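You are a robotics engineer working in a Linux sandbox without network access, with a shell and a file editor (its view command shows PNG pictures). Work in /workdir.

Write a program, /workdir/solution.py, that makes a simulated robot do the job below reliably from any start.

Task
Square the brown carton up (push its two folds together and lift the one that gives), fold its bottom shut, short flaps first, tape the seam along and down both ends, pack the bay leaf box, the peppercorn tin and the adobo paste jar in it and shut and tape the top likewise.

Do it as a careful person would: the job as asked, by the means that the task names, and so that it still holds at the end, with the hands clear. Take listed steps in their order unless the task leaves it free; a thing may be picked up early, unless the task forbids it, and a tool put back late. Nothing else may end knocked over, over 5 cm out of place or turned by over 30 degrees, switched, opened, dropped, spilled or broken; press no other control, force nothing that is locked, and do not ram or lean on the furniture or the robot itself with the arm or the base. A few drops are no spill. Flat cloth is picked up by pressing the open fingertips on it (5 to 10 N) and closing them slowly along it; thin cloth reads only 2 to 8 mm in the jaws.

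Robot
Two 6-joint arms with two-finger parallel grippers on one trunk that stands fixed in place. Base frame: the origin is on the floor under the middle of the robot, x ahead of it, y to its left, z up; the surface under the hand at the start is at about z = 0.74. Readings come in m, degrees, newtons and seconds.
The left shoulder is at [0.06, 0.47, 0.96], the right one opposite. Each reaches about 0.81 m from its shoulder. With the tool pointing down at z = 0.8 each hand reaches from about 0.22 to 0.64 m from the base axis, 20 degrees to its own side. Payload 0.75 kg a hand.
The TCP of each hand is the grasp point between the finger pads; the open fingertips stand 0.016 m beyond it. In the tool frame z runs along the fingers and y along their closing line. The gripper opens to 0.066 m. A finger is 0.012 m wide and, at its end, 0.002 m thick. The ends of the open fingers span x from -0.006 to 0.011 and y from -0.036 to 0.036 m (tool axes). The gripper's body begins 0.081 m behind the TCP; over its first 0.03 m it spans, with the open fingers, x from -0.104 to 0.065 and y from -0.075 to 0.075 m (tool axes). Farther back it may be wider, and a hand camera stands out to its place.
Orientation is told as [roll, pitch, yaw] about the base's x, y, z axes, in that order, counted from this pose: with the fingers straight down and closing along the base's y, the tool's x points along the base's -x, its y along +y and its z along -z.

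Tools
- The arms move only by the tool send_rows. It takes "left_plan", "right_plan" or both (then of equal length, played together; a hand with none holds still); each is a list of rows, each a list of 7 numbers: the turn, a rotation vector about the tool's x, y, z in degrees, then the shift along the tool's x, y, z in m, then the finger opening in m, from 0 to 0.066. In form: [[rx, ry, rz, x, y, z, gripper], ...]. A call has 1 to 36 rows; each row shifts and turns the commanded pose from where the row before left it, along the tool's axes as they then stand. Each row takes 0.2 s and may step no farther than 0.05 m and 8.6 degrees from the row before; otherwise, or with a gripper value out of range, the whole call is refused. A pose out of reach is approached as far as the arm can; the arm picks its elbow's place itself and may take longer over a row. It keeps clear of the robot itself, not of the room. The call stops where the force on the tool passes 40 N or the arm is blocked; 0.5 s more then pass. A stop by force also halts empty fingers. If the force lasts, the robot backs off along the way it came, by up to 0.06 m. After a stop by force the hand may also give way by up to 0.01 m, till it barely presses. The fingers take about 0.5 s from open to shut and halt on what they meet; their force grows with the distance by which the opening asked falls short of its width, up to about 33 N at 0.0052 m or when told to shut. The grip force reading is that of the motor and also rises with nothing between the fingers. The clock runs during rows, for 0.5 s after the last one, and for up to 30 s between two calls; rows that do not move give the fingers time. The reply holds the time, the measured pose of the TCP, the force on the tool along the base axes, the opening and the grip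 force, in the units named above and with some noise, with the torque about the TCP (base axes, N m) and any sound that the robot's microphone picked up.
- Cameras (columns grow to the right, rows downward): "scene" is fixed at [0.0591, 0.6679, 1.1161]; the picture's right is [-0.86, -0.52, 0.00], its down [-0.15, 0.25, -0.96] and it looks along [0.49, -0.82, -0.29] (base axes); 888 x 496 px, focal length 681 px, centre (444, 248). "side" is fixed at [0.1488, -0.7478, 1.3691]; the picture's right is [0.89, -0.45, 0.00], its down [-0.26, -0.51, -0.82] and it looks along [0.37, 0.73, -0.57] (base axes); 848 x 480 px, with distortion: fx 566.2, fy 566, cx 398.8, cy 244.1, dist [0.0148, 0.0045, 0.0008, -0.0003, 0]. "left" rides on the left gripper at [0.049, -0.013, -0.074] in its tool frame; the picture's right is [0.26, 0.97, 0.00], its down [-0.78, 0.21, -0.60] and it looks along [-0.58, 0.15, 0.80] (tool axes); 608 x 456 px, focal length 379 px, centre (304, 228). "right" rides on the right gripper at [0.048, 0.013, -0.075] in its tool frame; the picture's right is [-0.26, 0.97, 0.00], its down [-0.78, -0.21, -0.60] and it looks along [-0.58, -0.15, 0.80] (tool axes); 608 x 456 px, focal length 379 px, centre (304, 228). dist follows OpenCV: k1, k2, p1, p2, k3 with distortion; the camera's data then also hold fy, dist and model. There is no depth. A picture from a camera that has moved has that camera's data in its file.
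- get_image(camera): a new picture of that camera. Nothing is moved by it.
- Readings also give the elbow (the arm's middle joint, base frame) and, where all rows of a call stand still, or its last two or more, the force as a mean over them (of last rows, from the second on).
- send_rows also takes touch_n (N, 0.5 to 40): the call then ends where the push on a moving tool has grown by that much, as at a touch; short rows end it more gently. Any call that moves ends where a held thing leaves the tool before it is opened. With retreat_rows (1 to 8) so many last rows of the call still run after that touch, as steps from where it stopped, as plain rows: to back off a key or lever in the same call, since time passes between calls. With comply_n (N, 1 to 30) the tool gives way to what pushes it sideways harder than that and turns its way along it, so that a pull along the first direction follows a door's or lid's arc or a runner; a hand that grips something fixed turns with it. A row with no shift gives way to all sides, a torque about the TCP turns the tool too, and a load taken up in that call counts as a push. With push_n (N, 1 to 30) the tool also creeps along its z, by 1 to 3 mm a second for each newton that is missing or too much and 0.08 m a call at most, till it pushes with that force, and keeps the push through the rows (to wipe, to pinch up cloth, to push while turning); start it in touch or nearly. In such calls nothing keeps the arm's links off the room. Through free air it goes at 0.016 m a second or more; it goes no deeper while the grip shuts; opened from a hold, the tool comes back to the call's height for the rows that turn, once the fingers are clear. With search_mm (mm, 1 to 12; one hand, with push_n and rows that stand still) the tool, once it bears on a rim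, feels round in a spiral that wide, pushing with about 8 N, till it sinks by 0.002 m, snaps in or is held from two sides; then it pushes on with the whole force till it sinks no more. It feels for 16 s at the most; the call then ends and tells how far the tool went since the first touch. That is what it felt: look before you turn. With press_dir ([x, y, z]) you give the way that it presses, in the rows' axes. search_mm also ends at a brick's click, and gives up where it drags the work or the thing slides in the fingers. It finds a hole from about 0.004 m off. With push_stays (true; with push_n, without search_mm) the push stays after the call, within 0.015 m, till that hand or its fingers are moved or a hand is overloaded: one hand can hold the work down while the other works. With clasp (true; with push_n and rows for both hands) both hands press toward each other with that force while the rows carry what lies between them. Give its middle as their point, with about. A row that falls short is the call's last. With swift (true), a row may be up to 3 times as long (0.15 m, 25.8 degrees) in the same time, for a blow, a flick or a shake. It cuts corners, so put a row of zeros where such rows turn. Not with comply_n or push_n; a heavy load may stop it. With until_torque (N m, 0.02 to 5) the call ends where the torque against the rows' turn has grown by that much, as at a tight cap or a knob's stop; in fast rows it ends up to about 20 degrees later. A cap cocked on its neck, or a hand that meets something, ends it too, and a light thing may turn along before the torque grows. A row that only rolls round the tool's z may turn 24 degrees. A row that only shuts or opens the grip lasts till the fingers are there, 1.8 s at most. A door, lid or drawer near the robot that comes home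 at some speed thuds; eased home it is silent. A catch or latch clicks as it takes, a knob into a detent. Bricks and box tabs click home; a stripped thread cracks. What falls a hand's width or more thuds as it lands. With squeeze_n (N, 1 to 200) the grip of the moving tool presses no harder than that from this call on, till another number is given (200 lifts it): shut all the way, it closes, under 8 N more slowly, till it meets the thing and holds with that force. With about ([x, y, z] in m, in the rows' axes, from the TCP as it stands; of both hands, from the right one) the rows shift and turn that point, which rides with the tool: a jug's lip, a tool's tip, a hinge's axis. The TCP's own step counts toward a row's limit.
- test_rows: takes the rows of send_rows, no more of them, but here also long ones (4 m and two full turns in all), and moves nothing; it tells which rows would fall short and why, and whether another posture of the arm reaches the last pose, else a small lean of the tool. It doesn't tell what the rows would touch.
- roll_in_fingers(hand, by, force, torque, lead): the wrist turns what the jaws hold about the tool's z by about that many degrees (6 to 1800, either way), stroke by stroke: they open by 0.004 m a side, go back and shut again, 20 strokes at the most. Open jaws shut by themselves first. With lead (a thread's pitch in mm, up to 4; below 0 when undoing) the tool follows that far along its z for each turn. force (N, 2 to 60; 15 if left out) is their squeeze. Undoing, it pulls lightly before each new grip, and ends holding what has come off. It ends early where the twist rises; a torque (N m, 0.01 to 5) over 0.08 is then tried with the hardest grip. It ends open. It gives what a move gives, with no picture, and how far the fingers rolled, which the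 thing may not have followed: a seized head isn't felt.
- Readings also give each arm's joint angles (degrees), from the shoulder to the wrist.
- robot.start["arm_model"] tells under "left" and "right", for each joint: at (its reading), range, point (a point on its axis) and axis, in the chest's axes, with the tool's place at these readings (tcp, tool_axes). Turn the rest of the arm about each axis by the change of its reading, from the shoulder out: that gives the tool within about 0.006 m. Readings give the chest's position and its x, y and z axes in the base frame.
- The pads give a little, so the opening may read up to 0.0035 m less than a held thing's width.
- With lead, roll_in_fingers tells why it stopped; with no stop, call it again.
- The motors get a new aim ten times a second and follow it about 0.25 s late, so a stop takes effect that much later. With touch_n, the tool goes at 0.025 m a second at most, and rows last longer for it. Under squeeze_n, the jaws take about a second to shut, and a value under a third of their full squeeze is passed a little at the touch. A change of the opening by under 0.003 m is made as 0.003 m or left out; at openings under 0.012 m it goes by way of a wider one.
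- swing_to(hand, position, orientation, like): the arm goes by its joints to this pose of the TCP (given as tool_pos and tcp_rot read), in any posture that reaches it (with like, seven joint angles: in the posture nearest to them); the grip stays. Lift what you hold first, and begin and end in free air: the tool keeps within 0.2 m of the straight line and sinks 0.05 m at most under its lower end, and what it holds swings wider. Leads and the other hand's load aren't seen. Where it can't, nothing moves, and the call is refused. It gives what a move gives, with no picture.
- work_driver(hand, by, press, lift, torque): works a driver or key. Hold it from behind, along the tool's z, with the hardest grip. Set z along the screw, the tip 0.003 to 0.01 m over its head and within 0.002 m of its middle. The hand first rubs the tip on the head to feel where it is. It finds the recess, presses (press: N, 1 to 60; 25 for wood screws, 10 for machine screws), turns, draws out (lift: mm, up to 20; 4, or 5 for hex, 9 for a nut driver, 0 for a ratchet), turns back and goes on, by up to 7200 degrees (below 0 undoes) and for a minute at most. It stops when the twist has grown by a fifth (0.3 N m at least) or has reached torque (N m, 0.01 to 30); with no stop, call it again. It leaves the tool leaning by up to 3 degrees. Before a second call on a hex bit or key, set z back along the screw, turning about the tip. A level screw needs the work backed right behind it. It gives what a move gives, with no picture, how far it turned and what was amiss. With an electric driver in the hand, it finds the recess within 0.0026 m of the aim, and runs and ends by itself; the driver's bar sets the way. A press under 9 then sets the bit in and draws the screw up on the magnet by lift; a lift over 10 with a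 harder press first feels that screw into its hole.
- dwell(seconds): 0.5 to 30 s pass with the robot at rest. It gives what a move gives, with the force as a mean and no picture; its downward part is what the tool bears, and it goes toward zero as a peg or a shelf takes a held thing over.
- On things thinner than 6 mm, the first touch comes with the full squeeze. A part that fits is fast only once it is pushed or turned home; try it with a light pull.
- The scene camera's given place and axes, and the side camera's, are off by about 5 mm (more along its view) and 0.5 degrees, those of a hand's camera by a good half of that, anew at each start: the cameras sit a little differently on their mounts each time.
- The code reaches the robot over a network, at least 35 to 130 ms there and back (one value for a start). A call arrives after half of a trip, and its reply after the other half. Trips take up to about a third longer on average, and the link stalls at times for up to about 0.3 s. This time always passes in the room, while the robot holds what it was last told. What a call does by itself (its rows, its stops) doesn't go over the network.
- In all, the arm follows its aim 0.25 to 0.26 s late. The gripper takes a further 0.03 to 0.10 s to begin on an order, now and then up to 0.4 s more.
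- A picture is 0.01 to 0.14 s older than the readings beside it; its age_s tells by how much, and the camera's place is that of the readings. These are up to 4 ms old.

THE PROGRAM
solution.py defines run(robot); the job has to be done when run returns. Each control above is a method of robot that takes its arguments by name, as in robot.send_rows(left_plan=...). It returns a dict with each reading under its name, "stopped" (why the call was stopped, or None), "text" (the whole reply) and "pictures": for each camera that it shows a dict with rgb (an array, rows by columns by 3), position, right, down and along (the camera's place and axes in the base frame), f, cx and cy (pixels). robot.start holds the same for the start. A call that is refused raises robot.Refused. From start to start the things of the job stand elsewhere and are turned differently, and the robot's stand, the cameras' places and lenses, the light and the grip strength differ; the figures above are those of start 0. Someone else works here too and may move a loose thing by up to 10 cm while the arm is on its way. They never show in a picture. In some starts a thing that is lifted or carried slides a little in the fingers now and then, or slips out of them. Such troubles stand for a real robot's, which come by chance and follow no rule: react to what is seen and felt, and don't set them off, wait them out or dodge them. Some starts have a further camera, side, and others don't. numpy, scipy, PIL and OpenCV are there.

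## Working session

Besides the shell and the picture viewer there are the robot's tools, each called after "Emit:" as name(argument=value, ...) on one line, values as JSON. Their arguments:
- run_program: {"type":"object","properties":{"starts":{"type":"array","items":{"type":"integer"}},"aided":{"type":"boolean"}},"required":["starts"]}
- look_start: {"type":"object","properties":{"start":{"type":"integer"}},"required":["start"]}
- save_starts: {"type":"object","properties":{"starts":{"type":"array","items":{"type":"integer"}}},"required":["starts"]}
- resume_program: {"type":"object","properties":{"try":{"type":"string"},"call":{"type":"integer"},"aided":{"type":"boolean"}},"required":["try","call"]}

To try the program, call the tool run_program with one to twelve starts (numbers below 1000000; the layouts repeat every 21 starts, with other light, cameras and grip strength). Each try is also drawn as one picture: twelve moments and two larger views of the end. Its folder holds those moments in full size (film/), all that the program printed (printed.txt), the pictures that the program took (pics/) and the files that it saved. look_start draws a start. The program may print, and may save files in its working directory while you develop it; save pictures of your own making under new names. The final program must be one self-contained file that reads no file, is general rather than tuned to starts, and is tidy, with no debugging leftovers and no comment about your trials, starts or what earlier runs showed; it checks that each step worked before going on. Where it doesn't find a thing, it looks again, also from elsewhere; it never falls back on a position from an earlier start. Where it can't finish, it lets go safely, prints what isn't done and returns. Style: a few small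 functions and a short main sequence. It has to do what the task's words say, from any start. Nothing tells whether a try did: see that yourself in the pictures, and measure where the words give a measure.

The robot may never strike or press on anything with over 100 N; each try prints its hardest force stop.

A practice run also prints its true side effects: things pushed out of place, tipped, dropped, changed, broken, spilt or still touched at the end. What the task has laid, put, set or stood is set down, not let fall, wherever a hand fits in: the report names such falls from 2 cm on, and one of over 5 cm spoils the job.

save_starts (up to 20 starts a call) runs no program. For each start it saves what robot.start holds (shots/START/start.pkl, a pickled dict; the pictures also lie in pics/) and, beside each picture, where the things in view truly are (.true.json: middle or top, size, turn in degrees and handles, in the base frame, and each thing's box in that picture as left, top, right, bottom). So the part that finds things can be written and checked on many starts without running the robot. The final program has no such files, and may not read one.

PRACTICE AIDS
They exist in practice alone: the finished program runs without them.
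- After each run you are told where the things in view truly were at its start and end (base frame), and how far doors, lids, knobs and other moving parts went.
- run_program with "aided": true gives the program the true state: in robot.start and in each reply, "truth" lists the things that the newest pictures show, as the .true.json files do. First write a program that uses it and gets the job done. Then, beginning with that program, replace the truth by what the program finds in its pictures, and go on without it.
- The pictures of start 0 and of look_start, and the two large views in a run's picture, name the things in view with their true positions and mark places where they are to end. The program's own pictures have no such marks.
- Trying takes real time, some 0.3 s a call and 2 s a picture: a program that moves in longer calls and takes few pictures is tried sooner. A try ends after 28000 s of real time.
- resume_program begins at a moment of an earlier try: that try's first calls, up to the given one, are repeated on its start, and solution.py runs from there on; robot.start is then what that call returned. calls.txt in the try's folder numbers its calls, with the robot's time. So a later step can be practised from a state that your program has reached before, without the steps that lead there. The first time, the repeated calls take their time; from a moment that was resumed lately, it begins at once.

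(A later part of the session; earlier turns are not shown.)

Emit:
run_program(starts=[493,494,495,496,501,502,503,504,506,507,508,509], aided=false)

```text
start 493: the program ran to its end; ended at 1402 s after 777 calls; force stops 0; side effects: none; picture: runs/090_start493/film.png
truly, at the start (base frame, m): brown carton middle [0.423, -0.038, 0.742], turned -91.0 degrees; bay leaf box middle [0.579, 0.196, 0.762], turned -166.0 degrees; brown carton inside top [0.379, -0.037, 0.818], turned -91.0 degrees; peppercorn tin middle [0.565, 0.274, 0.764], turned -170.0 degrees; adobo paste jar middle [0.55, 0.353, 0.764], turned -170.0 degrees; brown carton front bottom flap middle [0.335, -0.037, 0.742], turned to 0.0 degrees (shut 90.0, open 0.0); brown carton left bottom flap middle [0.339, -0.001, 0.748], turned to 0.0 degrees (shut 90.0, open 0.0); brown carton back bottom flap middle [0.332, -0.186, 0.751], turned to 0.0 degrees (shut 90.0, open 0.0); brown carton left wall middle [0.424, -0.003, 0.748], turned to 2.0 degrees (shut 90.0, open 0.0); brown carton back wall middle [0.421, -0.188, 0.751], turned to 178.0 degrees (shut 90.0, open 0.0); brown carton right bottom flap middle [0.335, -0.222, 0.744], turned to -0.0 degrees (shut 90.0, open 0.0); brown carton left top flap middle [0.509, -0.004, 0.748], turned to 0.0 degrees (shut 90.0, open 0.0); brown carton front top flap middle [0.512, -0.04, 0.742], turned to 0.0 degrees (shut 90.0, open 0.0); brown carton back top flap middle [0.51, -0.189, 0.751], turned to 0.0 degrees (shut 90.0, open 0.0); brown carton right top flap middle [0.505, -0.224, 0.744], turned to -0.0 degrees (shut 90.0, open 0.0); pink tray middle [0.565, 0.274, 0.747], turned -170.0 degrees
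truly, at the end (base frame, m): brown carton middle [0.479, -0.195, 0.792], turned -101.0 degrees; bay leaf box middle [0.366, -0.225, 0.765], turned -9.0 degrees; brown carton inside top [0.403, -0.18, 0.748], turned -101.0 degrees; peppercorn tin middle [0.363, -0.132, 0.768], turned -35.0 degrees; adobo paste jar middle [0.449, -0.146, 0.768], turned 127.0 degrees; brown carton right top flap middle [0.389, -0.253, 0.839], turned to 90.0 degrees (shut 90.0, open 0.0); brown carton right wall middle [0.382, -0.291, 0.792], turned to 89.5 degrees (shut 90.0, open 0.0); red tape gun middle [0.456, -0.461, 0.769], turned -9.0 degrees; brown carton left top flap middle [0.417, -0.109, 0.839], turned to 90.0 degrees (shut 90.0, open 0.0); brown carton back top flap middle [0.365, -0.174, 0.843], turned to 90.3 degrees (shut 90.0, open 0.0); brown carton front top flap middle [0.441, -0.188, 0.843], turned to 90.3 degrees (shut 90.0, open 0.0); brown carton left wall middle [0.424, -0.071, 0.792], turned to 89.5 degrees (shut 90.0, open 0.0); brown carton back wall middle [0.327, -0.167, 0.792], turned to 90.5 degrees (shut 90.0, open 0.0); brown carton left bottom flap middle [0.417, -0.109, 0.745], turned to 89.7 degrees (shut 90.0, open 0.0); brown carton front bottom flap middle [0.441, -0.188, 0.742], turned to 90.0 degrees (shut 90.0, open 0.0); brown carton back bottom flap middle [0.365, -0.174, 0.742], turned to 90.0 degrees (shut 90.0, open 0.0)
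truly, parts that move: brown carton front bottom flap turns from 90 (shut) to 0 (open) degrees: 0 at the start, 0 to 90.3 on the way, 90 at the end; brown carton left bottom flap turns from 90 (shut) to 0 (open) degrees: 0 at the start, 0 to 123.8 on the way, 89.7 at the end; brown carton back bottom flap turns from 90 (shut) to 0 (open) degrees: 0 at the start, 0 to 90.3 on the way, 90 at the end; brown carton left wall turns from 90 (shut) to 0 (open) degrees: 2 at the start, 2 to 135 on the way, 89.5 at the end; brown carton back wall turns from 90 (shut) to 0 (open) degrees: 178 at the start, 45 to 178 on the way, 90.5 at the end; brown carton right bottom flap turns from 90 (shut) to 0 (open) degrees: -0 at the start, -0 to 116 on the way, 89.7 at the end; brown carton left top flap turns from 90 (shut) to 0 (open) degrees: 0 at the start, 0 to 114.4 on the way, 90 at the end; brown carton front top flap turns from 90 (shut) to 0 (open) degrees: 0 at the start, -2.4 to 90.3 on the way, 90.3 at the end
The carton is packed, and taped below and above.

start 494: the program ran to its end; ended at 1453 s after 786 calls; force stops 0; side effects: none; picture: runs/090_start494/film.png
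truly, at the start (base frame, m): brown carton middle [0.478, -0.206, 0.742], turned -101.0 degrees; bay leaf box middle [0.469, 0.128, 0.762], turned 79.0 degrees; brown carton inside top [0.434, -0.197, 0.818], turned -101.0 degrees; peppercorn tin middle [0.546, 0.107, 0.764], turned 75.0 degrees; adobo paste jar middle [0.623, 0.086, 0.764], turned 75.0 degrees; brown carton left bottom flap middle [0.402, -0.155, 0.748], turned to 0.0 degrees (shut 90.0, open 0.0); brown carton front bottom flap middle [0.391, -0.188, 0.742], turned to 0.0 degrees (shut 90.0, open 0.0); brown carton left wall middle [0.485, -0.171, 0.748], turned to 2.0 degrees (shut 90.0, open 0.0); brown carton back bottom flap middle [0.361, -0.335, 0.751], turned to 0.0 degrees (shut 90.0, open 0.0); brown carton back wall middle [0.448, -0.353, 0.751], turned to 178.0 degrees (shut 90.0, open 0.0); brown carton right bottom flap middle [0.358, -0.37, 0.744], turned to -0.0 degrees (shut 90.0, open 0.0); brown carton left top flap middle [0.568, -0.188, 0.748], turned to 0.0 degrees (shut 90.0, open 0.0); brown carton front top flap middle [0.565, -0.223, 0.742], turned to 0.0 degrees (shut 90.0, open 0.0); brown carton right wall middle [0.441, -0.387, 0.744], turned to 2.0 degrees (shut 90.0, open 0.0); brown carton back top flap middle [0.535, -0.37, 0.751], turned to 0.0 degrees (shut 90.0, open 0.0); brown carton right top flap middle [0.525, -0.404, 0.744], turned to -0.0 degrees (shut 90.0, open 0.0)
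truly, at the end (base frame, m): brown carton middle [0.492, -0.192, 0.792], turned -100.0 degrees; bay leaf box middle [0.381, -0.22, 0.765], turned -8.0 degrees; brown carton inside top [0.417, -0.178, 0.748], turned -100.0 degrees; peppercorn tin middle [0.374, -0.139, 0.767], turned -144.0 degrees; adobo paste jar middle [0.465, -0.143, 0.768], turned 33.0 degrees; red tape gun middle [0.519, -0.654, 0.769], turned 16.0 degrees; brown carton left top flap middle [0.429, -0.106, 0.839], turned to 90.0 degrees (shut 90.0, open 0.0); brown carton back top flap middle [0.378, -0.173, 0.843], turned to 90.3 degrees (shut 90.0, open 0.0); brown carton front top flap middle [0.455, -0.185, 0.843], turned to 90.3 degrees (shut 90.0, open 0.0); brown carton left wall middle [0.436, -0.069, 0.792], turned to 89.6 degrees (shut 90.0, open 0.0); brown carton back wall middle [0.341, -0.166, 0.792], turned to 90.4 degrees (shut 90.0, open 0.0); brown carton right top flap middle [0.403, -0.251, 0.839], turned to 90.0 degrees (shut 90.0, open 0.0); brown carton left bottom flap middle [0.429, -0.106, 0.745], turned to 89.7 degrees (shut 90.0, open 0.0); brown carton back bottom flap middle [0.378, -0.173, 0.742], turned to 90.0 degrees (shut 90.0, open 0.0); brown carton right wall middle [0.397, -0.289, 0.792], turned to 89.6 degrees (shut 90.0, open 0.0); brown carton front bottom flap middle [0.455, -0.185, 0.742], turned to 90.0 degrees (shut 90.0, open 0.0)
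truly, parts that move: brown carton left bottom flap turns from 90 (shut) to 0 (open) degrees: 0 at the start, 0 to 118.2 on the way, 89.7 at the end; brown carton front bottom flap turns from 90 (shut) to 0 (open) degrees: 0 at the start, 0 to 90.3 on the way, 90 at the end; brown carton left wall turns from 90 (shut) to 0 (open) degrees: 2 at the start, 2 to 135 on the way, 89.6 at the end; brown carton back bottom flap turns from 90 (shut) to 0 (open) degrees: 0 at the start, 0 to 90.3 on the way, 90 at the end; brown carton back wall turns from 90 (shut) to 0 (open) degrees: 178 at the start, 45 to 178 on the way, 90.4 at the end; brown carton right bottom flap turns from 90 (shut) to 0 (open) degrees: -0 at the start, -0 to 115 on the way, 89.7 at the end; brown carton left top flap turns from 90 (shut) to 0 (open) degrees: 0 at the start, 0 to 113.3 on the way, 90 at the end; brown carton front top flap turns from 90 (shut) to 0 (open) degrees: 0 at the start, -0.8 to 90.3 on the way, 90.3 at the end
The carton is packed, and taped below and above.

start 495: the program ran to its end; ended at 1410 s after 773 calls; force stops 0; side effects: none; picture: runs/090_start495/film.png
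truly, at the start (base frame, m): brown carton middle [0.495, -0.234, 0.742], turned -100.0 degrees; bay leaf box middle [0.56, 0.159, 0.762], turned -58.0 degrees; brown carton inside top [0.451, -0.227, 0.818], turned -100.0 degrees; peppercorn tin middle [0.489, 0.121, 0.764], turned -62.0 degrees; adobo paste jar middle [0.419, 0.083, 0.764], turned -62.0 degrees; brown carton back wall middle [0.47, -0.382, 0.751], turned to 178.0 degrees (shut 90.0, open 0.0); brown carton right wall middle [0.464, -0.417, 0.744], turned to 2.0 degrees (shut 90.0, open 0.0); brown carton back bottom flap middle [0.383, -0.367, 0.751], turned to 0.0 degrees (shut 90.0, open 0.0); brown carton back top flap middle [0.558, -0.397, 0.751], turned to 0.0 degrees (shut 90.0, open 0.0); brown carton right bottom flap middle [0.381, -0.403, 0.744], turned to -0.0 degrees (shut 90.0, open 0.0); brown carton right top flap middle [0.548, -0.431, 0.744], turned to -0.0 degrees (shut 90.0, open 0.0); brown carton left wall middle [0.501, -0.2, 0.748], turned to 2.0 degrees (shut 90.0, open 0.0); brown carton front bottom flap middle [0.408, -0.22, 0.742], turned to 0.0 degrees (shut 90.0, open 0.0); brown carton front top flap middle [0.583, -0.249, 0.742], turned to 0.0 degrees (shut 90.0, open 0.0); brown carton left bottom flap middle [0.417, -0.186, 0.748], turned to 0.0 degrees (shut 90.0, open 0.0); leaflet middle [0.723, -0.296, 0.873], turned -98.0 degrees
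truly, at the end (base frame, m): brown carton middle [0.482, -0.189, 0.792], turned -100.0 degrees; bay leaf box middle [0.37, -0.216, 0.765], turned -10.0 degrees; brown carton inside top [0.406, -0.175, 0.748], turned -100.0 degrees; peppercorn tin middle [0.366, -0.128, 0.768], turned 53.0 degrees; adobo paste jar middle [0.446, -0.14, 0.768], turned -127.0 degrees; brown carton left top flap middle [0.42, -0.103, 0.839], turned to 90.0 degrees (shut 90.0, open 0.0); red tape gun middle [0.433, -0.616, 0.769], turned -5.0 degrees; brown carton back top flap middle [0.368, -0.17, 0.843], turned to 90.3 degrees (shut 90.0, open 0.0); brown carton front top flap middle [0.444, -0.182, 0.843], turned to 90.3 degrees (shut 90.0, open 0.0); brown carton left wall middle [0.426, -0.066, 0.792], turned to 89.5 degrees (shut 90.0, open 0.0); brown carton back wall middle [0.33, -0.163, 0.792], turned to 90.5 degrees (shut 90.0, open 0.0); brown carton right top flap middle [0.393, -0.248, 0.839], turned to 90.0 degrees (shut 90.0, open 0.0); brown carton right wall middle [0.386, -0.286, 0.792], turned to 89.5 degrees (shut 90.0, open 0.0); brown carton left bottom flap middle [0.42, -0.103, 0.745], turned to 89.7 degrees (shut 90.0, open 0.0); brown carton back bottom flap middle [0.368, -0.17, 0.742], turned to 90.0 degrees (shut 90.0, open 0.0); brown carton front bottom flap middle [0.444, -0.182, 0.742], turned to 90.0 degrees (shut 90.0, open 0.0)
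truly, parts that move: brown carton back wall turns from 90 (shut) to 0 (open) degrees: 178 at the start, 45 to 178 on the way, 90.5 at the end; brown carton right wall turns from 90 (shut) to 0 (open) degrees: 2 at the start, 2 to 135 on the way, 89.5 at the end; brown carton back bottom flap turns from 90 (shut) to 0 (open) degrees: 0 at the start, 0 to 90.3 on the way, 90 at the end; brown carton back top flap turns from 90 (shut) to 0 (open) degrees: 0 at the start, -0.4 to 90.3 on the way, 90.3 at the end; brown carton right bottom flap turns from 90 (shut) to 0 (open) degrees: -0 at the start, -0 to 115.1 on the way, 89.7 at the end; brown carton right top flap turns from 90 (shut) to 0 (open) degrees: -0 at the start, -0 to 117.6 on the way, 90 at the end; brown carton left wall turns from 90 (shut) to 0 (open) degrees: 2 at the start, 2 to 135 on the way, 89.5 at the end; brown carton front bottom flap turns from 90 (shut) to 0 (open) degrees: 0 at the start, 0 to 90.6 on the way, 90 at the end
The carton is packed, and taped below and above.

start 496: the program ran to its end; ended at 1589 s after 908 calls; force stops 0; side effects: none; picture: runs/090_start496/film.png
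truly, at the start (base frame, m): brown carton middle [0.495, -0.145, 0.742], turned -90.0 degrees; bay leaf box middle [0.533, 0.188, 0.762], turned -1.0 degrees; brown carton inside top [0.45, -0.145, 0.818], turned -90.0 degrees; peppercorn tin middle [0.526, 0.108, 0.764], turned -5.0 degrees; adobo paste jar middle [0.519, 0.028, 0.764], turned -5.0 degrees; brown carton back bottom flap middle [0.406, -0.295, 0.751], turned to 0.0 degrees (shut 90.0, open 0.0); brown carton front bottom flap middle [0.406, -0.145, 0.742], turned to 0.0 degrees (shut 90.0, open 0.0); brown carton left bottom flap middle [0.41, -0.11, 0.748], turned to 0.0 degrees (shut 90.0, open 0.0); brown carton back wall middle [0.495, -0.295, 0.751], turned to 178.0 degrees (shut 90.0, open 0.0); brown carton right bottom flap middle [0.41, -0.33, 0.744], turned to -0.0 degrees (shut 90.0, open 0.0); brown carton left wall middle [0.495, -0.11, 0.748], turned to 2.0 degrees (shut 90.0, open 0.0); brown carton right wall middle [0.495, -0.33, 0.744], turned to 2.0 degrees (shut 90.0, open 0.0); brown carton back top flap middle [0.584, -0.295, 0.751], turned to 0.0 degrees (shut 90.0, open 0.0); brown carton front top flap middle [0.584, -0.145, 0.742], turned to 0.0 degrees (shut 90.0, open 0.0); brown carton left top flap middle [0.58, -0.11, 0.748], turned to 0.0 degrees (shut 90.0, open 0.0); brown carton right top flap middle [0.58, -0.33, 0.744], turned to -0.0 degrees (shut 90.0, open 0.0)
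truly, at the end (base frame, m): brown carton middle [0.483, -0.189, 0.792], turned -100.0 degrees; bay leaf box middle [0.373, -0.214, 0.765], turned 173.0 degrees; brown carton inside top [0.408, -0.177, 0.748], turned -100.0 degrees; peppercorn tin middle [0.367, -0.128, 0.768], turned 138.0 degrees; adobo paste jar middle [0.459, -0.137, 0.768], turned -37.0 degrees; brown carton left top flap middle [0.42, -0.105, 0.839], turned to 90.0 degrees (shut 90.0, open 0.0); red tape gun middle [0.507, -0.547, 0.769], turned -1.0 degrees; brown carton back top flap middle [0.369, -0.171, 0.843], turned to 90.3 degrees (shut 90.0, open 0.0); brown carton front top flap middle [0.446, -0.183, 0.843], turned to 90.3 degrees (shut 90.0, open 0.0); brown carton right top flap middle [0.395, -0.25, 0.839], turned to 90.0 degrees (shut 90.0, open 0.0); brown carton left wall middle [0.426, -0.067, 0.792], turned to 89.5 degrees (shut 90.0, open 0.0); brown carton right wall middle [0.389, -0.288, 0.792], turned to 89.5 degrees (shut 90.0, open 0.0); brown carton back wall middle [0.332, -0.165, 0.792], turned to 90.5 degrees (shut 90.0, open 0.0); brown carton left bottom flap middle [0.42, -0.105, 0.745], turned to 89.7 degrees (shut 90.0, open 0.0); brown carton back bottom flap middle [0.369, -0.171, 0.742], turned to 90.0 degrees (shut 90.0, open 0.0); brown carton right bottom flap middle [0.395, -0.25, 0.745], turned to 89.7 degrees (shut 90.0, open 0.0)
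truly, parts that move: brown carton back bottom flap turns from 90 (shut) to 0 (open) degrees: 0 at the start, 0 to 90.3 on the way, 90 at the end; brown carton front bottom flap turns from 90 (shut) to 0 (open) degrees: 0 at the start, 0 to 90.6 on the way, 90 at the end; brown carton left bottom flap turns from 90 (shut) to 0 (open) degrees: 0 at the start, 0 to 128 on the way, 89.7 at the end; brown carton back wall turns from 90 (shut) to 0 (open) degrees: 178 at the start, 45 to 178 on the way, 90.5 at the end; brown carton right bottom flap turns from 90 (shut) to 0 (open) degrees: -0 at the start, -0 to 117.8 on the way, 89.7 at the end; brown carton left wall turns from 90 (shut) to 0 (open) degrees: 2 at the start, 2 to 135 on the way, 89.5 at the end; brown carton right wall turns from 90 (shut) to 0 (open) degrees: 2 at the start, 2 to 135 on the way, 89.5 at the end; brown carton back top flap turns from 90 (shut) to 0 (open) degrees: 0 at the start, -0.6 to 90.3 on the way, 90.3 at the end
The carton is packed, and taped below and above.

start 501: the program ran to its end; ended at 1404 s after 759 calls; force stops 0; side effects: none; picture: runs/090_start501/film.png
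truly, at the start (base frame, m): brown carton middle [0.445, -0.097, 0.742], turned -80.0 degrees; bay leaf box middle [0.356, 0.173, 0.762], turned 80.0 degrees; brown carton inside top [0.401, -0.105, 0.818], turned -80.0 degrees; peppercorn tin middle [0.433, 0.153, 0.764], turned 76.0 degrees; adobo paste jar middle [0.511, 0.134, 0.764], turned 76.0 degrees; pink tray middle [0.433, 0.153, 0.747], turned 76.0 degrees; brown carton left bottom flap middle [0.355, -0.078, 0.748], turned to 0.0 degrees (shut 90.0, open 0.0); brown carton front bottom flap middle [0.357, -0.113, 0.742], turned to 0.0 degrees (shut 90.0, open 0.0); brown carton left wall middle [0.438, -0.063, 0.748], turned to 2.0 degrees (shut 90.0, open 0.0); brown carton left top flap middle [0.522, -0.047, 0.748], turned to 0.0 degrees (shut 90.0, open 0.0); brown carton back bottom flap middle [0.384, -0.26, 0.751], turned to 0.0 degrees (shut 90.0, open 0.0); brown carton back wall middle [0.472, -0.245, 0.751], turned to 178.0 degrees (shut 90.0, open 0.0); brown carton right bottom flap middle [0.394, -0.294, 0.744], turned to -0.0 degrees (shut 90.0, open 0.0); brown carton front top flap middle [0.532, -0.081, 0.742], turned to 0.0 degrees (shut 90.0, open 0.0); brown carton right wall middle [0.478, -0.279, 0.744], turned to 2.0 degrees (shut 90.0, open 0.0); brown carton back top flap middle [0.559, -0.229, 0.751], turned to 0.0 degrees (shut 90.0, open 0.0)
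truly, at the end (base frame, m): brown carton middle [0.482, -0.19, 0.792], turned -100.0 degrees; bay leaf box middle [0.37, -0.222, 0.765], turned -9.0 degrees; brown carton inside top [0.407, -0.177, 0.748], turned -100.0 degrees; peppercorn tin middle [0.365, -0.131, 0.768], turned -139.0 degrees; adobo paste jar middle [0.46, -0.141, 0.768], turned 37.0 degrees; brown carton left top flap middle [0.419, -0.105, 0.839], turned to 90.0 degrees (shut 90.0, open 0.0); red tape gun middle [0.47, -0.516, 0.769], turned -11.0 degrees; brown carton back top flap middle [0.368, -0.172, 0.843], turned to 90.3 degrees (shut 90.0, open 0.0); brown carton right top flap middle [0.394, -0.25, 0.839], turned to 90.0 degrees (shut 90.0, open 0.0); brown carton right wall middle [0.388, -0.288, 0.792], turned to 89.5 degrees (shut 90.0, open 0.0); brown carton front top flap middle [0.445, -0.183, 0.843], turned to 90.3 degrees (shut 90.0, open 0.0); brown carton left wall middle [0.425, -0.067, 0.792], turned to 89.5 degrees (shut 90.0, open 0.0); brown carton back wall middle [0.331, -0.165, 0.792], turned to 90.5 degrees (shut 90.0, open 0.0); brown carton right bottom flap middle [0.394, -0.25, 0.745], turned to 89.7 degrees (shut 90.0, open 0.0); brown carton left bottom flap middle [0.419, -0.105, 0.745], turned to 89.7 degrees (shut 90.0, open 0.0); brown carton back bottom flap middle [0.368, -0.172, 0.742], turned to 90.0 degrees (shut 90.0, open 0.0)
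truly, parts that move: brown carton left bottom flap turns from 90 (shut) to 0 (open) degrees: 0 at the start, 0 to 119.4 on the way, 89.7 at the end; brown carton front bottom flap turns from 90 (shut) to 0 (open) degrees: 0 at the start, 0 to 90.3 on the way, 90 at the end; brown carton left wall turns from 90 (shut) to 0 (open) degrees: 2 at the start, 2 to 135 on the way, 89.5 at the end; brown carton left top flap turns from 90 (shut) to 0 (open) degrees: 0 at the start, 0 to 118.3 on the way, 90 at the end; brown carton back bottom flap turns from 90 (shut) to 0 (open) degrees: 0 at the start, 0 to 90.3 on the way, 90 at the end; brown carton back wall turns from 90 (shut) to 0 (open) degrees: 178 at the start, 45 to 178 on the way, 90.5 at the end; brown carton right bottom flap turns from 90 (shut) to 0 (open) degrees: -0 at the start, -0 to 114.8 on the way, 89.7 at the end; brown carton front top flap turns from 90 (shut) to 0 (open) degrees: 0 at the start, -2.5 to 90.3 on the way, 90.3 at the end
The carton is packed, and taped below and above.

start 502: the program ran to its end; ended at 1457 s after 757 calls; force stops 0; side effects: none; picture: runs/090_start502/film.png
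truly, at the start (base frame, m): brown carton middle [0.44, -0.232, 0.742], turned -81.0 degrees; bay leaf box middle [0.67, 0.122, 0.762], turned -72.0 degrees; brown carton inside top [0.396, -0.239, 0.818], turned -81.0 degrees; peppercorn tin middle [0.593, 0.102, 0.764], turned -76.0 degrees; adobo paste jar middle [0.515, 0.083, 0.764], turned -76.0 degrees; brown carton back wall middle [0.464, -0.38, 0.751], turned to 178.0 degrees (shut 90.0, open 0.0); brown carton back top flap middle [0.552, -0.365, 0.751], turned to 0.0 degrees (shut 90.0, open 0.0); brown carton right wall middle [0.47, -0.415, 0.744], turned to 2.0 degrees (shut 90.0, open 0.0); brown carton back bottom flap middle [0.377, -0.394, 0.751], turned to 0.0 degrees (shut 90.0, open 0.0); brown carton left wall middle [0.434, -0.197, 0.748], turned to 2.0 degrees (shut 90.0, open 0.0); brown carton right top flap middle [0.554, -0.401, 0.744], turned to -0.0 degrees (shut 90.0, open 0.0); brown carton front top flap middle [0.527, -0.217, 0.742], turned to 0.0 degrees (shut 90.0, open 0.0); brown carton right bottom flap middle [0.386, -0.428, 0.744], turned to -0.0 degrees (shut 90.0, open 0.0); brown carton front bottom flap middle [0.352, -0.246, 0.742], turned to 0.0 degrees (shut 90.0, open 0.0); brown carton left top flap middle [0.518, -0.183, 0.748], turned to 0.0 degrees (shut 90.0, open 0.0); brown carton left bottom flap middle [0.35, -0.211, 0.748], turned to 0.0 degrees (shut 90.0, open 0.0)
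truly, at the end (base frame, m): brown carton middle [0.487, -0.188, 0.792], turned -101.0 degrees; bay leaf box middle [0.374, -0.217, 0.765], turned -8.0 degrees; brown carton inside top [0.411, -0.174, 0.748], turned -101.0 degrees; peppercorn tin middle [0.372, -0.125, 0.768], turned 31.0 degrees; adobo paste jar middle [0.464, -0.139, 0.768], turned -115.0 degrees; brown carton left top flap middle [0.425, -0.102, 0.839], turned to 90.0 degrees (shut 90.0, open 0.0); red tape gun middle [0.509, -0.632, 0.769], turned 6.0 degrees; brown carton back top flap middle [0.373, -0.168, 0.843], turned to 90.3 degrees (shut 90.0, open 0.0); brown carton front top flap middle [0.449, -0.181, 0.843], turned to 90.3 degrees (shut 90.0, open 0.0); brown carton left wall middle [0.432, -0.064, 0.792], turned to 89.6 degrees (shut 90.0, open 0.0); brown carton back wall middle [0.335, -0.16, 0.792], turned to 90.4 degrees (shut 90.0, open 0.0); brown carton right top flap middle [0.397, -0.247, 0.839], turned to 90.0 degrees (shut 90.0, open 0.0); brown carton left bottom flap middle [0.425, -0.102, 0.745], turned to 89.7 degrees (shut 90.0, open 0.0); brown carton back bottom flap middle [0.373, -0.168, 0.742], turned to 90.0 degrees (shut 90.0, open 0.0); brown carton right wall middle [0.39, -0.284, 0.792], turned to 89.6 degrees (shut 90.0, open 0.0); brown carton front bottom flap middle [0.449, -0.181, 0.742], turned to 90.0 degrees (shut 90.0, open 0.0)
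truly, parts that move: brown carton back wall turns from 90 (shut) to 0 (open) degrees: 178 at the start, 45 to 178 on the way, 90.4 at the end; brown carton back top flap turns from 90 (shut) to 0 (open) degrees: 0 at the start, -0.6 to 90.3 on the way, 90.3 at the end; brown carton right wall turns from 90 (shut) to 0 (open) degrees: 2 at the start, 2 to 135 on the way, 89.6 at the end; brown carton back bottom flap turns from 90 (shut) to 0 (open) degrees: 0 at the start, -0.1 to 90.3 on the way, 90 at the end; brown carton left wall turns from 90 (shut) to 0 (open) degrees: 2 at the start, 2 to 135 on the way, 89.6 at the end; brown carton right top flap turns from 90 (shut) to 0 (open) degrees: -0 at the start, -0 to 119.5 on the way, 90 at the end; brown carton front top flap turns from 90 (shut) to 0 (open) degrees: 0 at the start, -2.4 to 90.3 on the way, 90.3 at the end; brown carton right bottom flap turns from 90 (shut) to 0 (open) degrees: -0 at the start, -0 to 114.2 on the way, 89.7 at the end
The carton is packed, and taped below and above.

start 503: the program ran to its end; ended at 1428 s after 793 calls; force stops 0; side effects: none; picture: runs/090_start503/film.png
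truly, at the start (base frame, m): brown carton middle [0.453, -0.116, 0.742], turned -71.0 degrees; bay leaf box middle [0.645, 0.181, 0.762], turned -82.0 degrees; brown carton inside top [0.411, -0.131, 0.818], turned -71.0 degrees; peppercorn tin middle [0.566, 0.176, 0.764], turned -86.0 degrees; adobo paste jar middle [0.486, 0.17, 0.764], turned -86.0 degrees; brown carton left bottom flap middle [0.361, -0.111, 0.748], turned to 0.0 degrees (shut 90.0, open 0.0); brown carton front bottom flap middle [0.369, -0.145, 0.742], turned to 0.0 degrees (shut 90.0, open 0.0); brown carton left wall middle [0.442, -0.083, 0.748], turned to 2.0 degrees (shut 90.0, open 0.0); pink tray middle [0.566, 0.176, 0.747], turned -86.0 degrees; brown carton back bottom flap middle [0.417, -0.287, 0.751], turned to 0.0 degrees (shut 90.0, open 0.0); brown carton left top flap middle [0.522, -0.056, 0.748], turned to 0.0 degrees (shut 90.0, open 0.0); brown carton front top flap middle [0.537, -0.088, 0.742], turned to 0.0 degrees (shut 90.0, open 0.0); brown carton back wall middle [0.501, -0.258, 0.751], turned to 178.0 degrees (shut 90.0, open 0.0); brown carton right bottom flap middle [0.432, -0.319, 0.744], turned to -0.0 degrees (shut 90.0, open 0.0); brown carton right wall middle [0.513, -0.292, 0.744], turned to 2.0 degrees (shut 90.0, open 0.0); brown carton back top flap middle [0.585, -0.23, 0.751], turned to 0.0 degrees (shut 90.0, open 0.0)
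truly, at the end (base frame, m): brown carton middle [0.471, -0.191, 0.792], turned -100.0 degrees; bay leaf box middle [0.359, -0.217, 0.765], turned -10.0 degrees; brown carton inside top [0.396, -0.177, 0.748], turned -100.0 degrees; peppercorn tin middle [0.355, -0.128, 0.768], turned 86.0 degrees; adobo paste jar middle [0.445, -0.141, 0.768], turned -129.0 degrees; red tape gun middle [0.552, -0.592, 0.769], turned -20.0 degrees; brown carton left top flap middle [0.409, -0.105, 0.839], turned to 90.0 degrees (shut 90.0, open 0.0); brown carton back top flap middle [0.358, -0.171, 0.843], turned to 90.3 degrees (shut 90.0, open 0.0); brown carton front top flap middle [0.434, -0.184, 0.843], turned to 90.3 degrees (shut 90.0, open 0.0); brown carton left wall middle [0.416, -0.067, 0.792], turned to 89.5 degrees (shut 90.0, open 0.0); brown carton back wall middle [0.32, -0.164, 0.792], turned to 90.5 degrees (shut 90.0, open 0.0); brown carton right top flap middle [0.382, -0.25, 0.839], turned to 90.0 degrees (shut 90.0, open 0.0); brown carton left bottom flap middle [0.409, -0.105, 0.745], turned to 89.7 degrees (shut 90.0, open 0.0); brown carton right wall middle [0.376, -0.288, 0.792], turned to 89.5 degrees (shut 90.0, open 0.0); brown carton back bottom flap middle [0.358, -0.171, 0.742], turned to 90.0 degrees (shut 90.0, open 0.0); brown carton front bottom flap middle [0.434, -0.184, 0.742], turned to 90.0 degrees (shut 90.0, open 0.0)
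truly, parts that move: brown carton left bottom flap turns from 90 (shut) to 0 (open) degrees: 0 at the start, 0 to 127.5 on the way, 89.7 at the end; brown carton front bottom flap turns from 90 (shut) to 0 (open) degrees: 0 at the start, 0 to 90.6 on the way, 90 at the end; brown carton left wall turns from 90 (shut) to 0 (open) degrees: 2 at the start, 2 to 135 on the way, 89.5 at the end; brown carton back bottom flap turns from 90 (shut) to 0 (open) degrees: 0 at the start, -0.1 to 90.3 on the way, 90 at the end; brown carton left top flap turns from 90 (shut) to 0 (open) degrees: 0 at the start, 0 to 114.1 on the way, 90 at the end; brown carton front top flap turns from 90 (shut) to 0 (open) degrees: 0 at the start, -2.6 to 90.3 on the way, 90.3 at the end; brown carton back wall turns from 90 (shut) to 0 (open) degrees: 178 at the start, 45 to 178 on the way, 90.5 at the end; brown carton right bottom flap turns from 90 (shut) to 0 (open) degrees: -0 at the start, -0 to 116.4 on the way, 89.7 at the end
The carton is packed, and taped below and above.

start 504: the program ran to its end; ended at 1505 s after 807 calls; force stops 0; side effects: none; picture: runs/090_start504/film.png
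truly, at the start (base frame, m): brown carton middle [0.483, -0.139, 0.742], turned -95.0 degrees; bay leaf box middle [0.592, 0.153, 0.762], turned -111.0 degrees; brown carton inside top [0.438, -0.135, 0.818], turned -95.0 degrees; peppercorn tin middle [0.519, 0.186, 0.764], turned -115.0 degrees; adobo paste jar middle [0.446, 0.219, 0.764], turned -115.0 degrees; brown carton front bottom flap middle [0.394, -0.132, 0.742], turned to 0.0 degrees (shut 90.0, open 0.0); brown carton left bottom flap middle [0.401, -0.097, 0.748], turned to 0.0 degrees (shut 90.0, open 0.0); brown carton back bottom flap middle [0.381, -0.281, 0.751], turned to 0.0 degrees (shut 90.0, open 0.0); pink tray middle [0.519, 0.186, 0.747], turned -115.0 degrees; brown carton left wall middle [0.486, -0.104, 0.748], turned to 2.0 degrees (shut 90.0, open 0.0); brown carton right bottom flap middle [0.382, -0.316, 0.744], turned to -0.0 degrees (shut 90.0, open 0.0); brown carton back wall middle [0.47, -0.288, 0.751], turned to 178.0 degrees (shut 90.0, open 0.0); brown carton right wall middle [0.467, -0.324, 0.744], turned to 2.0 degrees (shut 90.0, open 0.0); brown carton left top flap middle [0.571, -0.111, 0.748], turned to 0.0 degrees (shut 90.0, open 0.0); brown carton front top flap middle [0.571, -0.147, 0.742], turned to 0.0 degrees (shut 90.0, open 0.0); brown carton back top flap middle [0.558, -0.296, 0.751], turned to 0.0 degrees (shut 90.0, open 0.0)
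truly, at the end (base frame, m): brown carton middle [0.488, -0.191, 0.792], turned -99.0 degrees; bay leaf box middle [0.375, -0.223, 0.765], turned 170.0 degrees; brown carton inside top [0.412, -0.179, 0.748], turned -99.0 degrees; peppercorn tin middle [0.371, -0.129, 0.768], turned 16.0 degrees; adobo paste jar middle [0.463, -0.145, 0.768], turned -158.0 degrees; red tape gun middle [0.517, -0.536, 0.769], turned 25.0 degrees; brown carton left top flap middle [0.424, -0.107, 0.839], turned to 90.0 degrees (shut 90.0, open 0.0); brown carton back top flap middle [0.373, -0.173, 0.843], turned to 90.3 degrees (shut 90.0, open 0.0); brown carton right top flap middle [0.399, -0.252, 0.839], turned to 90.0 degrees (shut 90.0, open 0.0); brown carton front top flap middle [0.45, -0.185, 0.843], turned to 90.3 degrees (shut 90.0, open 0.0); brown carton left wall middle [0.43, -0.069, 0.792], turned to 89.6 degrees (shut 90.0, open 0.0); brown carton right wall middle [0.393, -0.29, 0.792], turned to 89.6 degrees (shut 90.0, open 0.0); brown carton back wall middle [0.336, -0.167, 0.792], turned to 90.4 degrees (shut 90.0, open 0.0); brown carton left bottom flap middle [0.424, -0.107, 0.745], turned to 89.7 degrees (shut 90.0, open 0.0); brown carton back bottom flap middle [0.373, -0.173, 0.742], turned to 90.0 degrees (shut 90.0, open 0.0); brown carton right bottom flap middle [0.399, -0.252, 0.745], turned to 89.7 degrees (shut 90.0, open 0.0)
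truly, parts that move: brown carton front bottom flap turns from 90 (shut) to 0 (open) degrees: 0 at the start, 0 to 90.3 on the way, 90 at the end; brown carton left bottom flap turns from 90 (shut) to 0 (open) degrees: 0 at the start, 0 to 122.7 on the way, 89.7 at the end; brown carton back bottom flap turns from 90 (shut) to 0 (open) degrees: 0 at the start, -0.1 to 90.3 on the way, 90 at the end; brown carton left wall turns from 90 (shut) to 0 (open) degrees: 2 at the start, 2 to 135 on the way, 89.6 at the end; brown carton right bottom flap turns from 90 (shut) to 0 (open) degrees: -0 at the start, -0 to 115 on the way, 89.7 at the end; brown carton back wall turns from 90 (shut) to 0 (open) degrees: 178 at the start, 45 to 178 on the way, 90.4 at the end; brown carton right wall turns from 90 (shut) to 0 (open) degrees: 2 at the start, 2 to 135 on the way, 89.6 at the end; brown carton left top flap turns from 90 (shut) to 0 (open) degrees: 0 at the start, 0 to 113.9 on the way, 90 at the end
The carton is packed, and taped below and above.

start 506: the program ran to its end; ended at 1459 s after 836 calls; force stops 0; side effects: none; picture: runs/090_start506/film.png
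truly, at the start (base frame, m): brown carton middle [0.492, -0.137, 0.742], turned -90.0 degrees; bay leaf box middle [0.56, 0.325, 0.762], turned -39.0 degrees; brown carton inside top [0.447, -0.137, 0.818], turned -90.0 degrees; peppercorn tin middle [0.505, 0.267, 0.764], turned -43.0 degrees; adobo paste jar middle [0.45, 0.209, 0.764], turned -43.0 degrees; brown carton left bottom flap middle [0.407, -0.102, 0.748], turned to 0.0 degrees (shut 90.0, open 0.0); brown carton front bottom flap middle [0.403, -0.137, 0.742], turned to 0.0 degrees (shut 90.0, open 0.0); brown carton back bottom flap middle [0.403, -0.287, 0.751], turned to 0.0 degrees (shut 90.0, open 0.0); brown carton left wall middle [0.492, -0.102, 0.748], turned to 2.0 degrees (shut 90.0, open 0.0); pink tray middle [0.505, 0.267, 0.747], turned -43.0 degrees; brown carton right bottom flap middle [0.407, -0.322, 0.744], turned to -0.0 degrees (shut 90.0, open 0.0); brown carton back wall middle [0.492, -0.287, 0.751], turned to 178.0 degrees (shut 90.0, open 0.0); brown carton right wall middle [0.491, -0.322, 0.744], turned to 2.0 degrees (shut 90.0, open 0.0); brown carton left top flap middle [0.577, -0.102, 0.748], turned to 0.0 degrees (shut 90.0, open 0.0); brown carton front top flap middle [0.581, -0.137, 0.742], turned to 0.0 degrees (shut 90.0, open 0.0); brown carton back top flap middle [0.58, -0.287, 0.751], turned to 0.0 degrees (shut 90.0, open 0.0)
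truly, at the end (base frame, m): brown carton middle [0.481, -0.19, 0.792], turned -100.0 degrees; bay leaf box middle [0.369, -0.219, 0.765], turned 171.0 degrees; brown carton inside top [0.406, -0.176, 0.748], turned -100.0 degrees; peppercorn tin middle [0.366, -0.127, 0.768], turned 98.0 degrees; adobo paste jar middle [0.448, -0.14, 0.768], turned -90.0 degrees; brown carton left top flap middle [0.419, -0.104, 0.839], turned to 90.0 degrees (shut 90.0, open 0.0); red tape gun middle [0.516, -0.496, 0.769], turned 0.0 degrees; brown carton right top flap middle [0.392, -0.249, 0.839], turned to 90.0 degrees (shut 90.0, open 0.0); brown carton back top flap middle [0.367, -0.17, 0.843], turned to 90.3 degrees (shut 90.0, open 0.0); brown carton right wall middle [0.385, -0.286, 0.792], turned to 89.5 degrees (shut 90.0, open 0.0); brown carton front top flap middle [0.444, -0.183, 0.843], turned to 90.3 degrees (shut 90.0, open 0.0); brown carton left wall middle [0.426, -0.066, 0.792], turned to 89.5 degrees (shut 90.0, open 0.0); brown carton back wall middle [0.33, -0.163, 0.792], turned to 90.5 degrees (shut 90.0, open 0.0); brown carton right bottom flap middle [0.392, -0.249, 0.745], turned to 89.7 degrees (shut 90.0, open 0.0); brown carton left bottom flap middle [0.419, -0.104, 0.745], turned to 89.7 degrees (shut 90.0, open 0.0); brown carton back bottom flap middle [0.367, -0.17, 0.742], turned to 90.0 degrees (shut 90.0, open 0.0)
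truly, parts that move: brown carton left bottom flap turns from 90 (shut) to 0 (open) degrees: 0 at the start, 0 to 122 on the way, 89.7 at the end; brown carton front bottom flap turns from 90 (shut) to 0 (open) degrees: 0 at the start, 0 to 90.5 on the way, 90 at the end; brown carton back bottom flap turns from 90 (shut) to 0 (open) degrees: 0 at the start, 0 to 90.3 on the way, 90 at the end; brown carton left wall turns from 90 (shut) to 0 (open) degrees: 2 at the start, 2 to 135 on the way, 89.5 at the end; brown carton right bottom flap turns from 90 (shut) to 0 (open) degrees: -0 at the start, -0 to 118.8 on the way, 89.7 at the end; brown carton back wall turns from 90 (shut) to 0 (open) degrees: 178 at the start, 45 to 178 on the way, 90.5 at the end; brown carton right wall turns from 90 (shut) to 0 (open) degrees: 2 at the start, 2 to 135 on the way, 89.5 at the end; brown carton left top flap turns from 90 (shut) to 0 (open) degrees: 0 at the start, 0 to 113.7 on the way, 90 at the end
The carton is packed, and taped below and above.

start 507: the program ran to its end; ended at 1414 s after 786 calls; force stops 0; side effects: none; picture: runs/090_start507/film.png
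truly, at the start (base frame, m): brown carton middle [0.424, -0.28, 0.742], turned -86.0 degrees; bay leaf box middle [0.567, 0.053, 0.762], turned -121.0 degrees; brown carton inside top [0.38, -0.282, 0.818], turned -86.0 degrees; peppercorn tin middle [0.501, 0.098, 0.764], turned -125.0 degrees; adobo paste jar middle [0.435, 0.144, 0.764], turned -125.0 degrees; brown carton left bottom flap middle [0.337, -0.25, 0.748], turned to 0.0 degrees (shut 90.0, open 0.0); brown carton front bottom flap middle [0.336, -0.285, 0.742], turned to 0.0 degrees (shut 90.0, open 0.0); brown carton left wall middle [0.422, -0.245, 0.748], turned to 2.0 degrees (shut 90.0, open 0.0); brown carton back bottom flap middle [0.345, -0.435, 0.751], turned to 0.0 degrees (shut 90.0, open 0.0); brown carton left top flap middle [0.507, -0.239, 0.748], turned to 0.0 degrees (shut 90.0, open 0.0); brown carton back wall middle [0.433, -0.429, 0.751], turned to 178.0 degrees (shut 90.0, open 0.0); brown carton front top flap middle [0.513, -0.274, 0.742], turned to 0.0 degrees (shut 90.0, open 0.0); brown carton right bottom flap middle [0.351, -0.47, 0.744], turned to -0.0 degrees (shut 90.0, open 0.0); brown carton right wall middle [0.436, -0.465, 0.744], turned to 2.0 degrees (shut 90.0, open 0.0); brown carton back top flap middle [0.522, -0.424, 0.751], turned to 0.0 degrees (shut 90.0, open 0.0); brown carton right top flap middle [0.52, -0.459, 0.744], turned to -0.0 degrees (shut 90.0, open 0.0)
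truly, at the end (base frame, m): brown carton middle [0.479, -0.191, 0.792], turned -101.0 degrees; bay leaf box middle [0.366, -0.217, 0.765], turned -11.0 degrees; brown carton inside top [0.403, -0.177, 0.748], turned -101.0 degrees; peppercorn tin middle [0.365, -0.128, 0.768], turned 4.0 degrees; adobo paste jar middle [0.449, -0.145, 0.768], turned -161.0 degrees; brown carton left top flap middle [0.417, -0.105, 0.839], turned to 90.0 degrees (shut 90.0, open 0.0); red tape gun middle [0.418, -0.65, 0.769], turned -11.0 degrees; brown carton back top flap middle [0.365, -0.171, 0.843], turned to 90.3 degrees (shut 90.0, open 0.0); brown carton front top flap middle [0.441, -0.184, 0.843], turned to 90.3 degrees (shut 90.0, open 0.0); brown carton left wall middle [0.424, -0.067, 0.792], turned to 89.5 degrees (shut 90.0, open 0.0); brown carton back wall middle [0.328, -0.163, 0.792], turned to 90.5 degrees (shut 90.0, open 0.0); brown carton right top flap middle [0.389, -0.25, 0.839], turned to 90.0 degrees (shut 90.0, open 0.0); brown carton left bottom flap middle [0.417, -0.105, 0.745], turned to 89.7 degrees (shut 90.0, open 0.0); brown carton back bottom flap middle [0.365, -0.171, 0.742], turned to 90.0 degrees (shut 90.0, open 0.0); brown carton right wall middle [0.382, -0.287, 0.792], turned to 89.5 degrees (shut 90.0, open 0.0); brown carton front bottom flap middle [0.441, -0.184, 0.742], turned to 90.0 degrees (shut 90.0, open 0.0)
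truly, parts that move: brown carton left bottom flap turns from 90 (shut) to 0 (open) degrees: 0 at the start, 0 to 119.1 on the way, 89.7 at the end; brown carton front bottom flap turns from 90 (shut) to 0 (open) degrees: 0 at the start, 0 to 90.7 on the way, 90 at the end; brown carton left wall turns from 90 (shut) to 0 (open) degrees: 2 at the start, 2 to 135 on the way, 89.5 at the end; brown carton back bottom flap turns from 90 (shut) to 0 (open) degrees: 0 at the start, 0 to 90.3 on the way, 90 at the end; brown carton left top flap turns from 90 (shut) to 0 (open) degrees: 0 at the start, 0 to 116 on the way, 90 at the end; brown carton back wall turns from 90 (shut) to 0 (open) degrees: 178 at the start, 45 to 178 on the way, 90.5 at the end; brown carton front top flap turns from 90 (shut) to 0 (open) degrees: 0 at the start, -1.8 to 90.3 on the way, 90.3 at the end; brown carton right bottom flap turns from 90 (shut) to 0 (open) degrees: -0 at the start, -0 to 114.5 on the way, 89.7 at the end
The carton is packed, and taped below and above.

start 508: the program ran to its end; ended at 1424 s after 780 calls; force stops 0; side effects: none; picture: runs/090_start508/film.png
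truly, at the start (base frame, m): brown carton middle [0.532, -0.163, 0.742], turned -94.0 degrees; bay leaf box middle [0.541, 0.069, 0.762], turned -149.0 degrees; brown carton inside top [0.487, -0.16, 0.818], turned -94.0 degrees; peppercorn tin middle [0.505, 0.14, 0.764], turned -153.0 degrees; adobo paste jar middle [0.468, 0.211, 0.764], turned -153.0 degrees; pink tray middle [0.505, 0.14, 0.747], turned -153.0 degrees; brown carton front bottom flap middle [0.443, -0.157, 0.742], turned to 0.0 degrees (shut 90.0, open 0.0); brown carton back bottom flap middle [0.433, -0.307, 0.751], turned to 0.0 degrees (shut 90.0, open 0.0); brown carton left bottom flap middle [0.449, -0.123, 0.748], turned to 0.0 degrees (shut 90.0, open 0.0); brown carton right bottom flap middle [0.435, -0.342, 0.744], turned to -0.0 degrees (shut 90.0, open 0.0); brown carton back wall middle [0.522, -0.313, 0.751], turned to 178.0 degrees (shut 90.0, open 0.0); brown carton left wall middle [0.534, -0.128, 0.748], turned to 2.0 degrees (shut 90.0, open 0.0); brown carton right wall middle [0.52, -0.348, 0.744], turned to 2.0 degrees (shut 90.0, open 0.0); brown carton left top flap middle [0.619, -0.133, 0.748], turned to 0.0 degrees (shut 90.0, open 0.0); brown carton front top flap middle [0.62, -0.169, 0.742], turned to 0.0 degrees (shut 90.0, open 0.0); brown carton back top flap middle [0.611, -0.318, 0.751], turned to 0.0 degrees (shut 90.0, open 0.0)
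truly, at the end (base frame, m): brown carton middle [0.488, -0.19, 0.792], turned -100.0 degrees; bay leaf box middle [0.376, -0.22, 0.765], turned -9.0 degrees; brown carton inside top [0.412, -0.177, 0.748], turned -100.0 degrees; peppercorn tin middle [0.372, -0.129, 0.768], turned -16.0 degrees; adobo paste jar middle [0.465, -0.147, 0.768], turned 161.0 degrees; red tape gun middle [0.536, -0.547, 0.769], turned 2.0 degrees; brown carton left top flap middle [0.425, -0.105, 0.839], turned to 90.0 degrees (shut 90.0, open 0.0); brown carton back top flap middle [0.374, -0.171, 0.843], turned to 90.3 degrees (shut 90.0, open 0.0); brown carton front top flap middle [0.45, -0.184, 0.843], turned to 90.3 degrees (shut 90.0, open 0.0); brown carton left wall middle [0.432, -0.067, 0.792], turned to 89.6 degrees (shut 90.0, open 0.0); brown carton right top flap middle [0.399, -0.25, 0.839], turned to 90.0 degrees (shut 90.0, open 0.0); brown carton back wall middle [0.337, -0.164, 0.792], turned to 90.4 degrees (shut 90.0, open 0.0); brown carton right wall middle [0.393, -0.287, 0.792], turned to 89.6 degrees (shut 90.0, open 0.0); brown carton left bottom flap middle [0.425, -0.105, 0.745], turned to 89.7 degrees (shut 90.0, open 0.0); brown carton back bottom flap middle [0.374, -0.171, 0.742], turned to 90.0 degrees (shut 90.0, open 0.0); brown carton right bottom flap middle [0.399, -0.25, 0.745], turned to 89.7 degrees (shut 90.0, open 0.0)
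truly, parts that move: brown carton front bottom flap turns from 90 (shut) to 0 (open) degrees: 0 at the start, 0 to 90.5 on the way, 90 at the end; brown carton back bottom flap turns from 90 (shut) to 0 (open) degrees: 0 at the start, 0 to 90.3 on the way, 90 at the end; brown carton left bottom flap turns from 90 (shut) to 0 (open) degrees: 0 at the start, 0 to 121.2 on the way, 89.7 at the end; brown carton right bottom flap turns from 90 (shut) to 0 (open) degrees: -0 at the start, -0 to 116.8 on the way, 89.7 at the end; brown carton back wall turns from 90 (shut) to 0 (open) degrees: 178 at the start, 45 to 178 on the way, 90.4 at the end; brown carton left wall turns from 90 (shut) to 0 (open) degrees: 2 at the start, 2 to 135 on the way, 89.6 at the end; brown carton right wall turns from 90 (shut) to 0 (open) degrees: 2 at the start, 2 to 135 on the way, 89.6 at the end; brown carton left top flap turns from 90 (shut) to 0 (open) degrees: 0 at the start, 0 to 114.2 on the way, 90 at the end
The carton is packed, and taped below and above.

start 509: the program ran to its end; ended at 1677 s after 876 calls; force stops 1, the hardest at 45 N; side effects: none; picture: runs/090_start509/film.png
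truly, at the start (base frame, m): brown carton middle [0.338, -0.145, 0.742], turned -60.0 degrees; bay leaf box middle [0.334, 0.192, 0.762], turned 59.0 degrees; brown carton inside top [0.3, -0.167, 0.818], turned -60.0 degrees; peppercorn tin middle [0.399, 0.146, 0.764], turned 55.0 degrees; adobo paste jar middle [0.465, 0.1, 0.764], turned 55.0 degrees; pink tray middle [0.399, 0.146, 0.747], turned 55.0 degrees; brown carton left wall middle [0.321, -0.115, 0.748], turned to 2.0 degrees (shut 90.0, open 0.0); brown carton back wall middle [0.412, -0.276, 0.751], turned to 178.0 degrees (shut 90.0, open 0.0); brown carton front top flap middle [0.416, -0.101, 0.742], turned to 0.0 degrees (shut 90.0, open 0.0); brown carton left top flap middle [0.395, -0.073, 0.748], turned to 0.0 degrees (shut 90.0, open 0.0); brown carton front bottom flap middle [0.261, -0.189, 0.742], turned to 0.0 degrees (shut 90.0, open 0.0); brown carton back top flap middle [0.49, -0.232, 0.751], turned to 0.0 degrees (shut 90.0, open 0.0); brown carton left bottom flap middle [0.247, -0.157, 0.748], turned to 0.0 degrees (shut 90.0, open 0.0); brown carton back bottom flap middle [0.335, -0.319, 0.751], turned to 0.0 degrees (shut 90.0, open 0.0); brown carton right top flap middle [0.504, -0.264, 0.744], turned to -0.0 degrees (shut 90.0, open 0.0); leaflet middle [0.698, -0.266, 0.873], turned -88.0 degrees
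truly, at the end (base frame, m): brown carton middle [0.344, -0.225, 0.792], turned 81.0 degrees; bay leaf box middle [0.45, -0.217, 0.764], turned -5.0 degrees; brown carton inside top [0.42, -0.237, 0.748], turned 81.0 degrees; peppercorn tin middle [0.455, -0.327, 0.768], turned 45.0 degrees; adobo paste jar middle [0.366, -0.313, 0.768], turned -131.0 degrees; brown carton right top flap middle [0.437, -0.126, 0.877], turned to -0.3 degrees (shut 90.0, open 0.0); red tape gun middle [0.491, -0.633, 0.769], turned -21.0 degrees; brown carton left top flap middle [0.405, -0.329, 0.873], turned to 28.2 degrees (shut 90.0, open 0.0); brown carton front top flap middle [0.344, -0.225, 0.881], turned to 1.0 degrees (shut 90.0, open 0.0); brown carton left wall middle [0.402, -0.347, 0.793], turned to 89.7 degrees (shut 90.0, open 0.0); brown carton back top flap middle [0.495, -0.248, 0.881], turned to 0.0 degrees (shut 90.0, open 0.0); brown carton right wall middle [0.437, -0.126, 0.793], turned to 89.7 degrees (shut 90.0, open 0.0); brown carton left bottom flap middle [0.408, -0.31, 0.746], turned to 89.7 degrees (shut 90.0, open 0.0); brown carton back wall middle [0.496, -0.248, 0.793], turned to 90.3 degrees (shut 90.0, open 0.0); brown carton right bottom flap middle [0.431, -0.164, 0.746], turned to 89.7 degrees (shut 90.0, open 0.0); pink tray middle [0.399, 0.146, 0.747], turned 55.0 degrees
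truly, parts that move: brown carton left wall turns from 90 (shut) to 0 (open) degrees: 2 at the start, 2 to 135 on the way, 89.7 at the end; brown carton back wall turns from 90 (shut) to 0 (open) degrees: 178 at the start, 45 to 178 on the way, 90.3 at the end; brown carton front top flap turns from 90 (shut) to 0 (open) degrees: 0 at the start, -2 to 1.8 on the way, 1 at the end; brown carton left top flap turns from 90 (shut) to 0 (open) degrees: 0 at the start, 0 to 45.5 on the way, 28.2 at the end; brown carton front bottom flap turns from 90 (shut) to 0 (open) degrees: 0 at the start, 0 to 90.3 on the way, 89.9 at the end; brown carton back top flap turns from 90 (shut) to 0 (open) degrees: 0 at the start, -0.7 to 8.5 on the way, 0 at the end; brown carton left bottom flap turns from 90 (shut) to 0 (open) degrees: 0 at the start, 0 to 119.6 on the way, 89.7 at the end; brown carton back bottom flap turns from 90 (shut) to 0 (open) degrees: 0 at the start, 0 to 90.3 on the way, 89.9 at the end
Stopped, as a flap did not stay folded. Not done: shutting its top and taping one end; turning it round again; taping the other end of its top; putting the tape gun back
```

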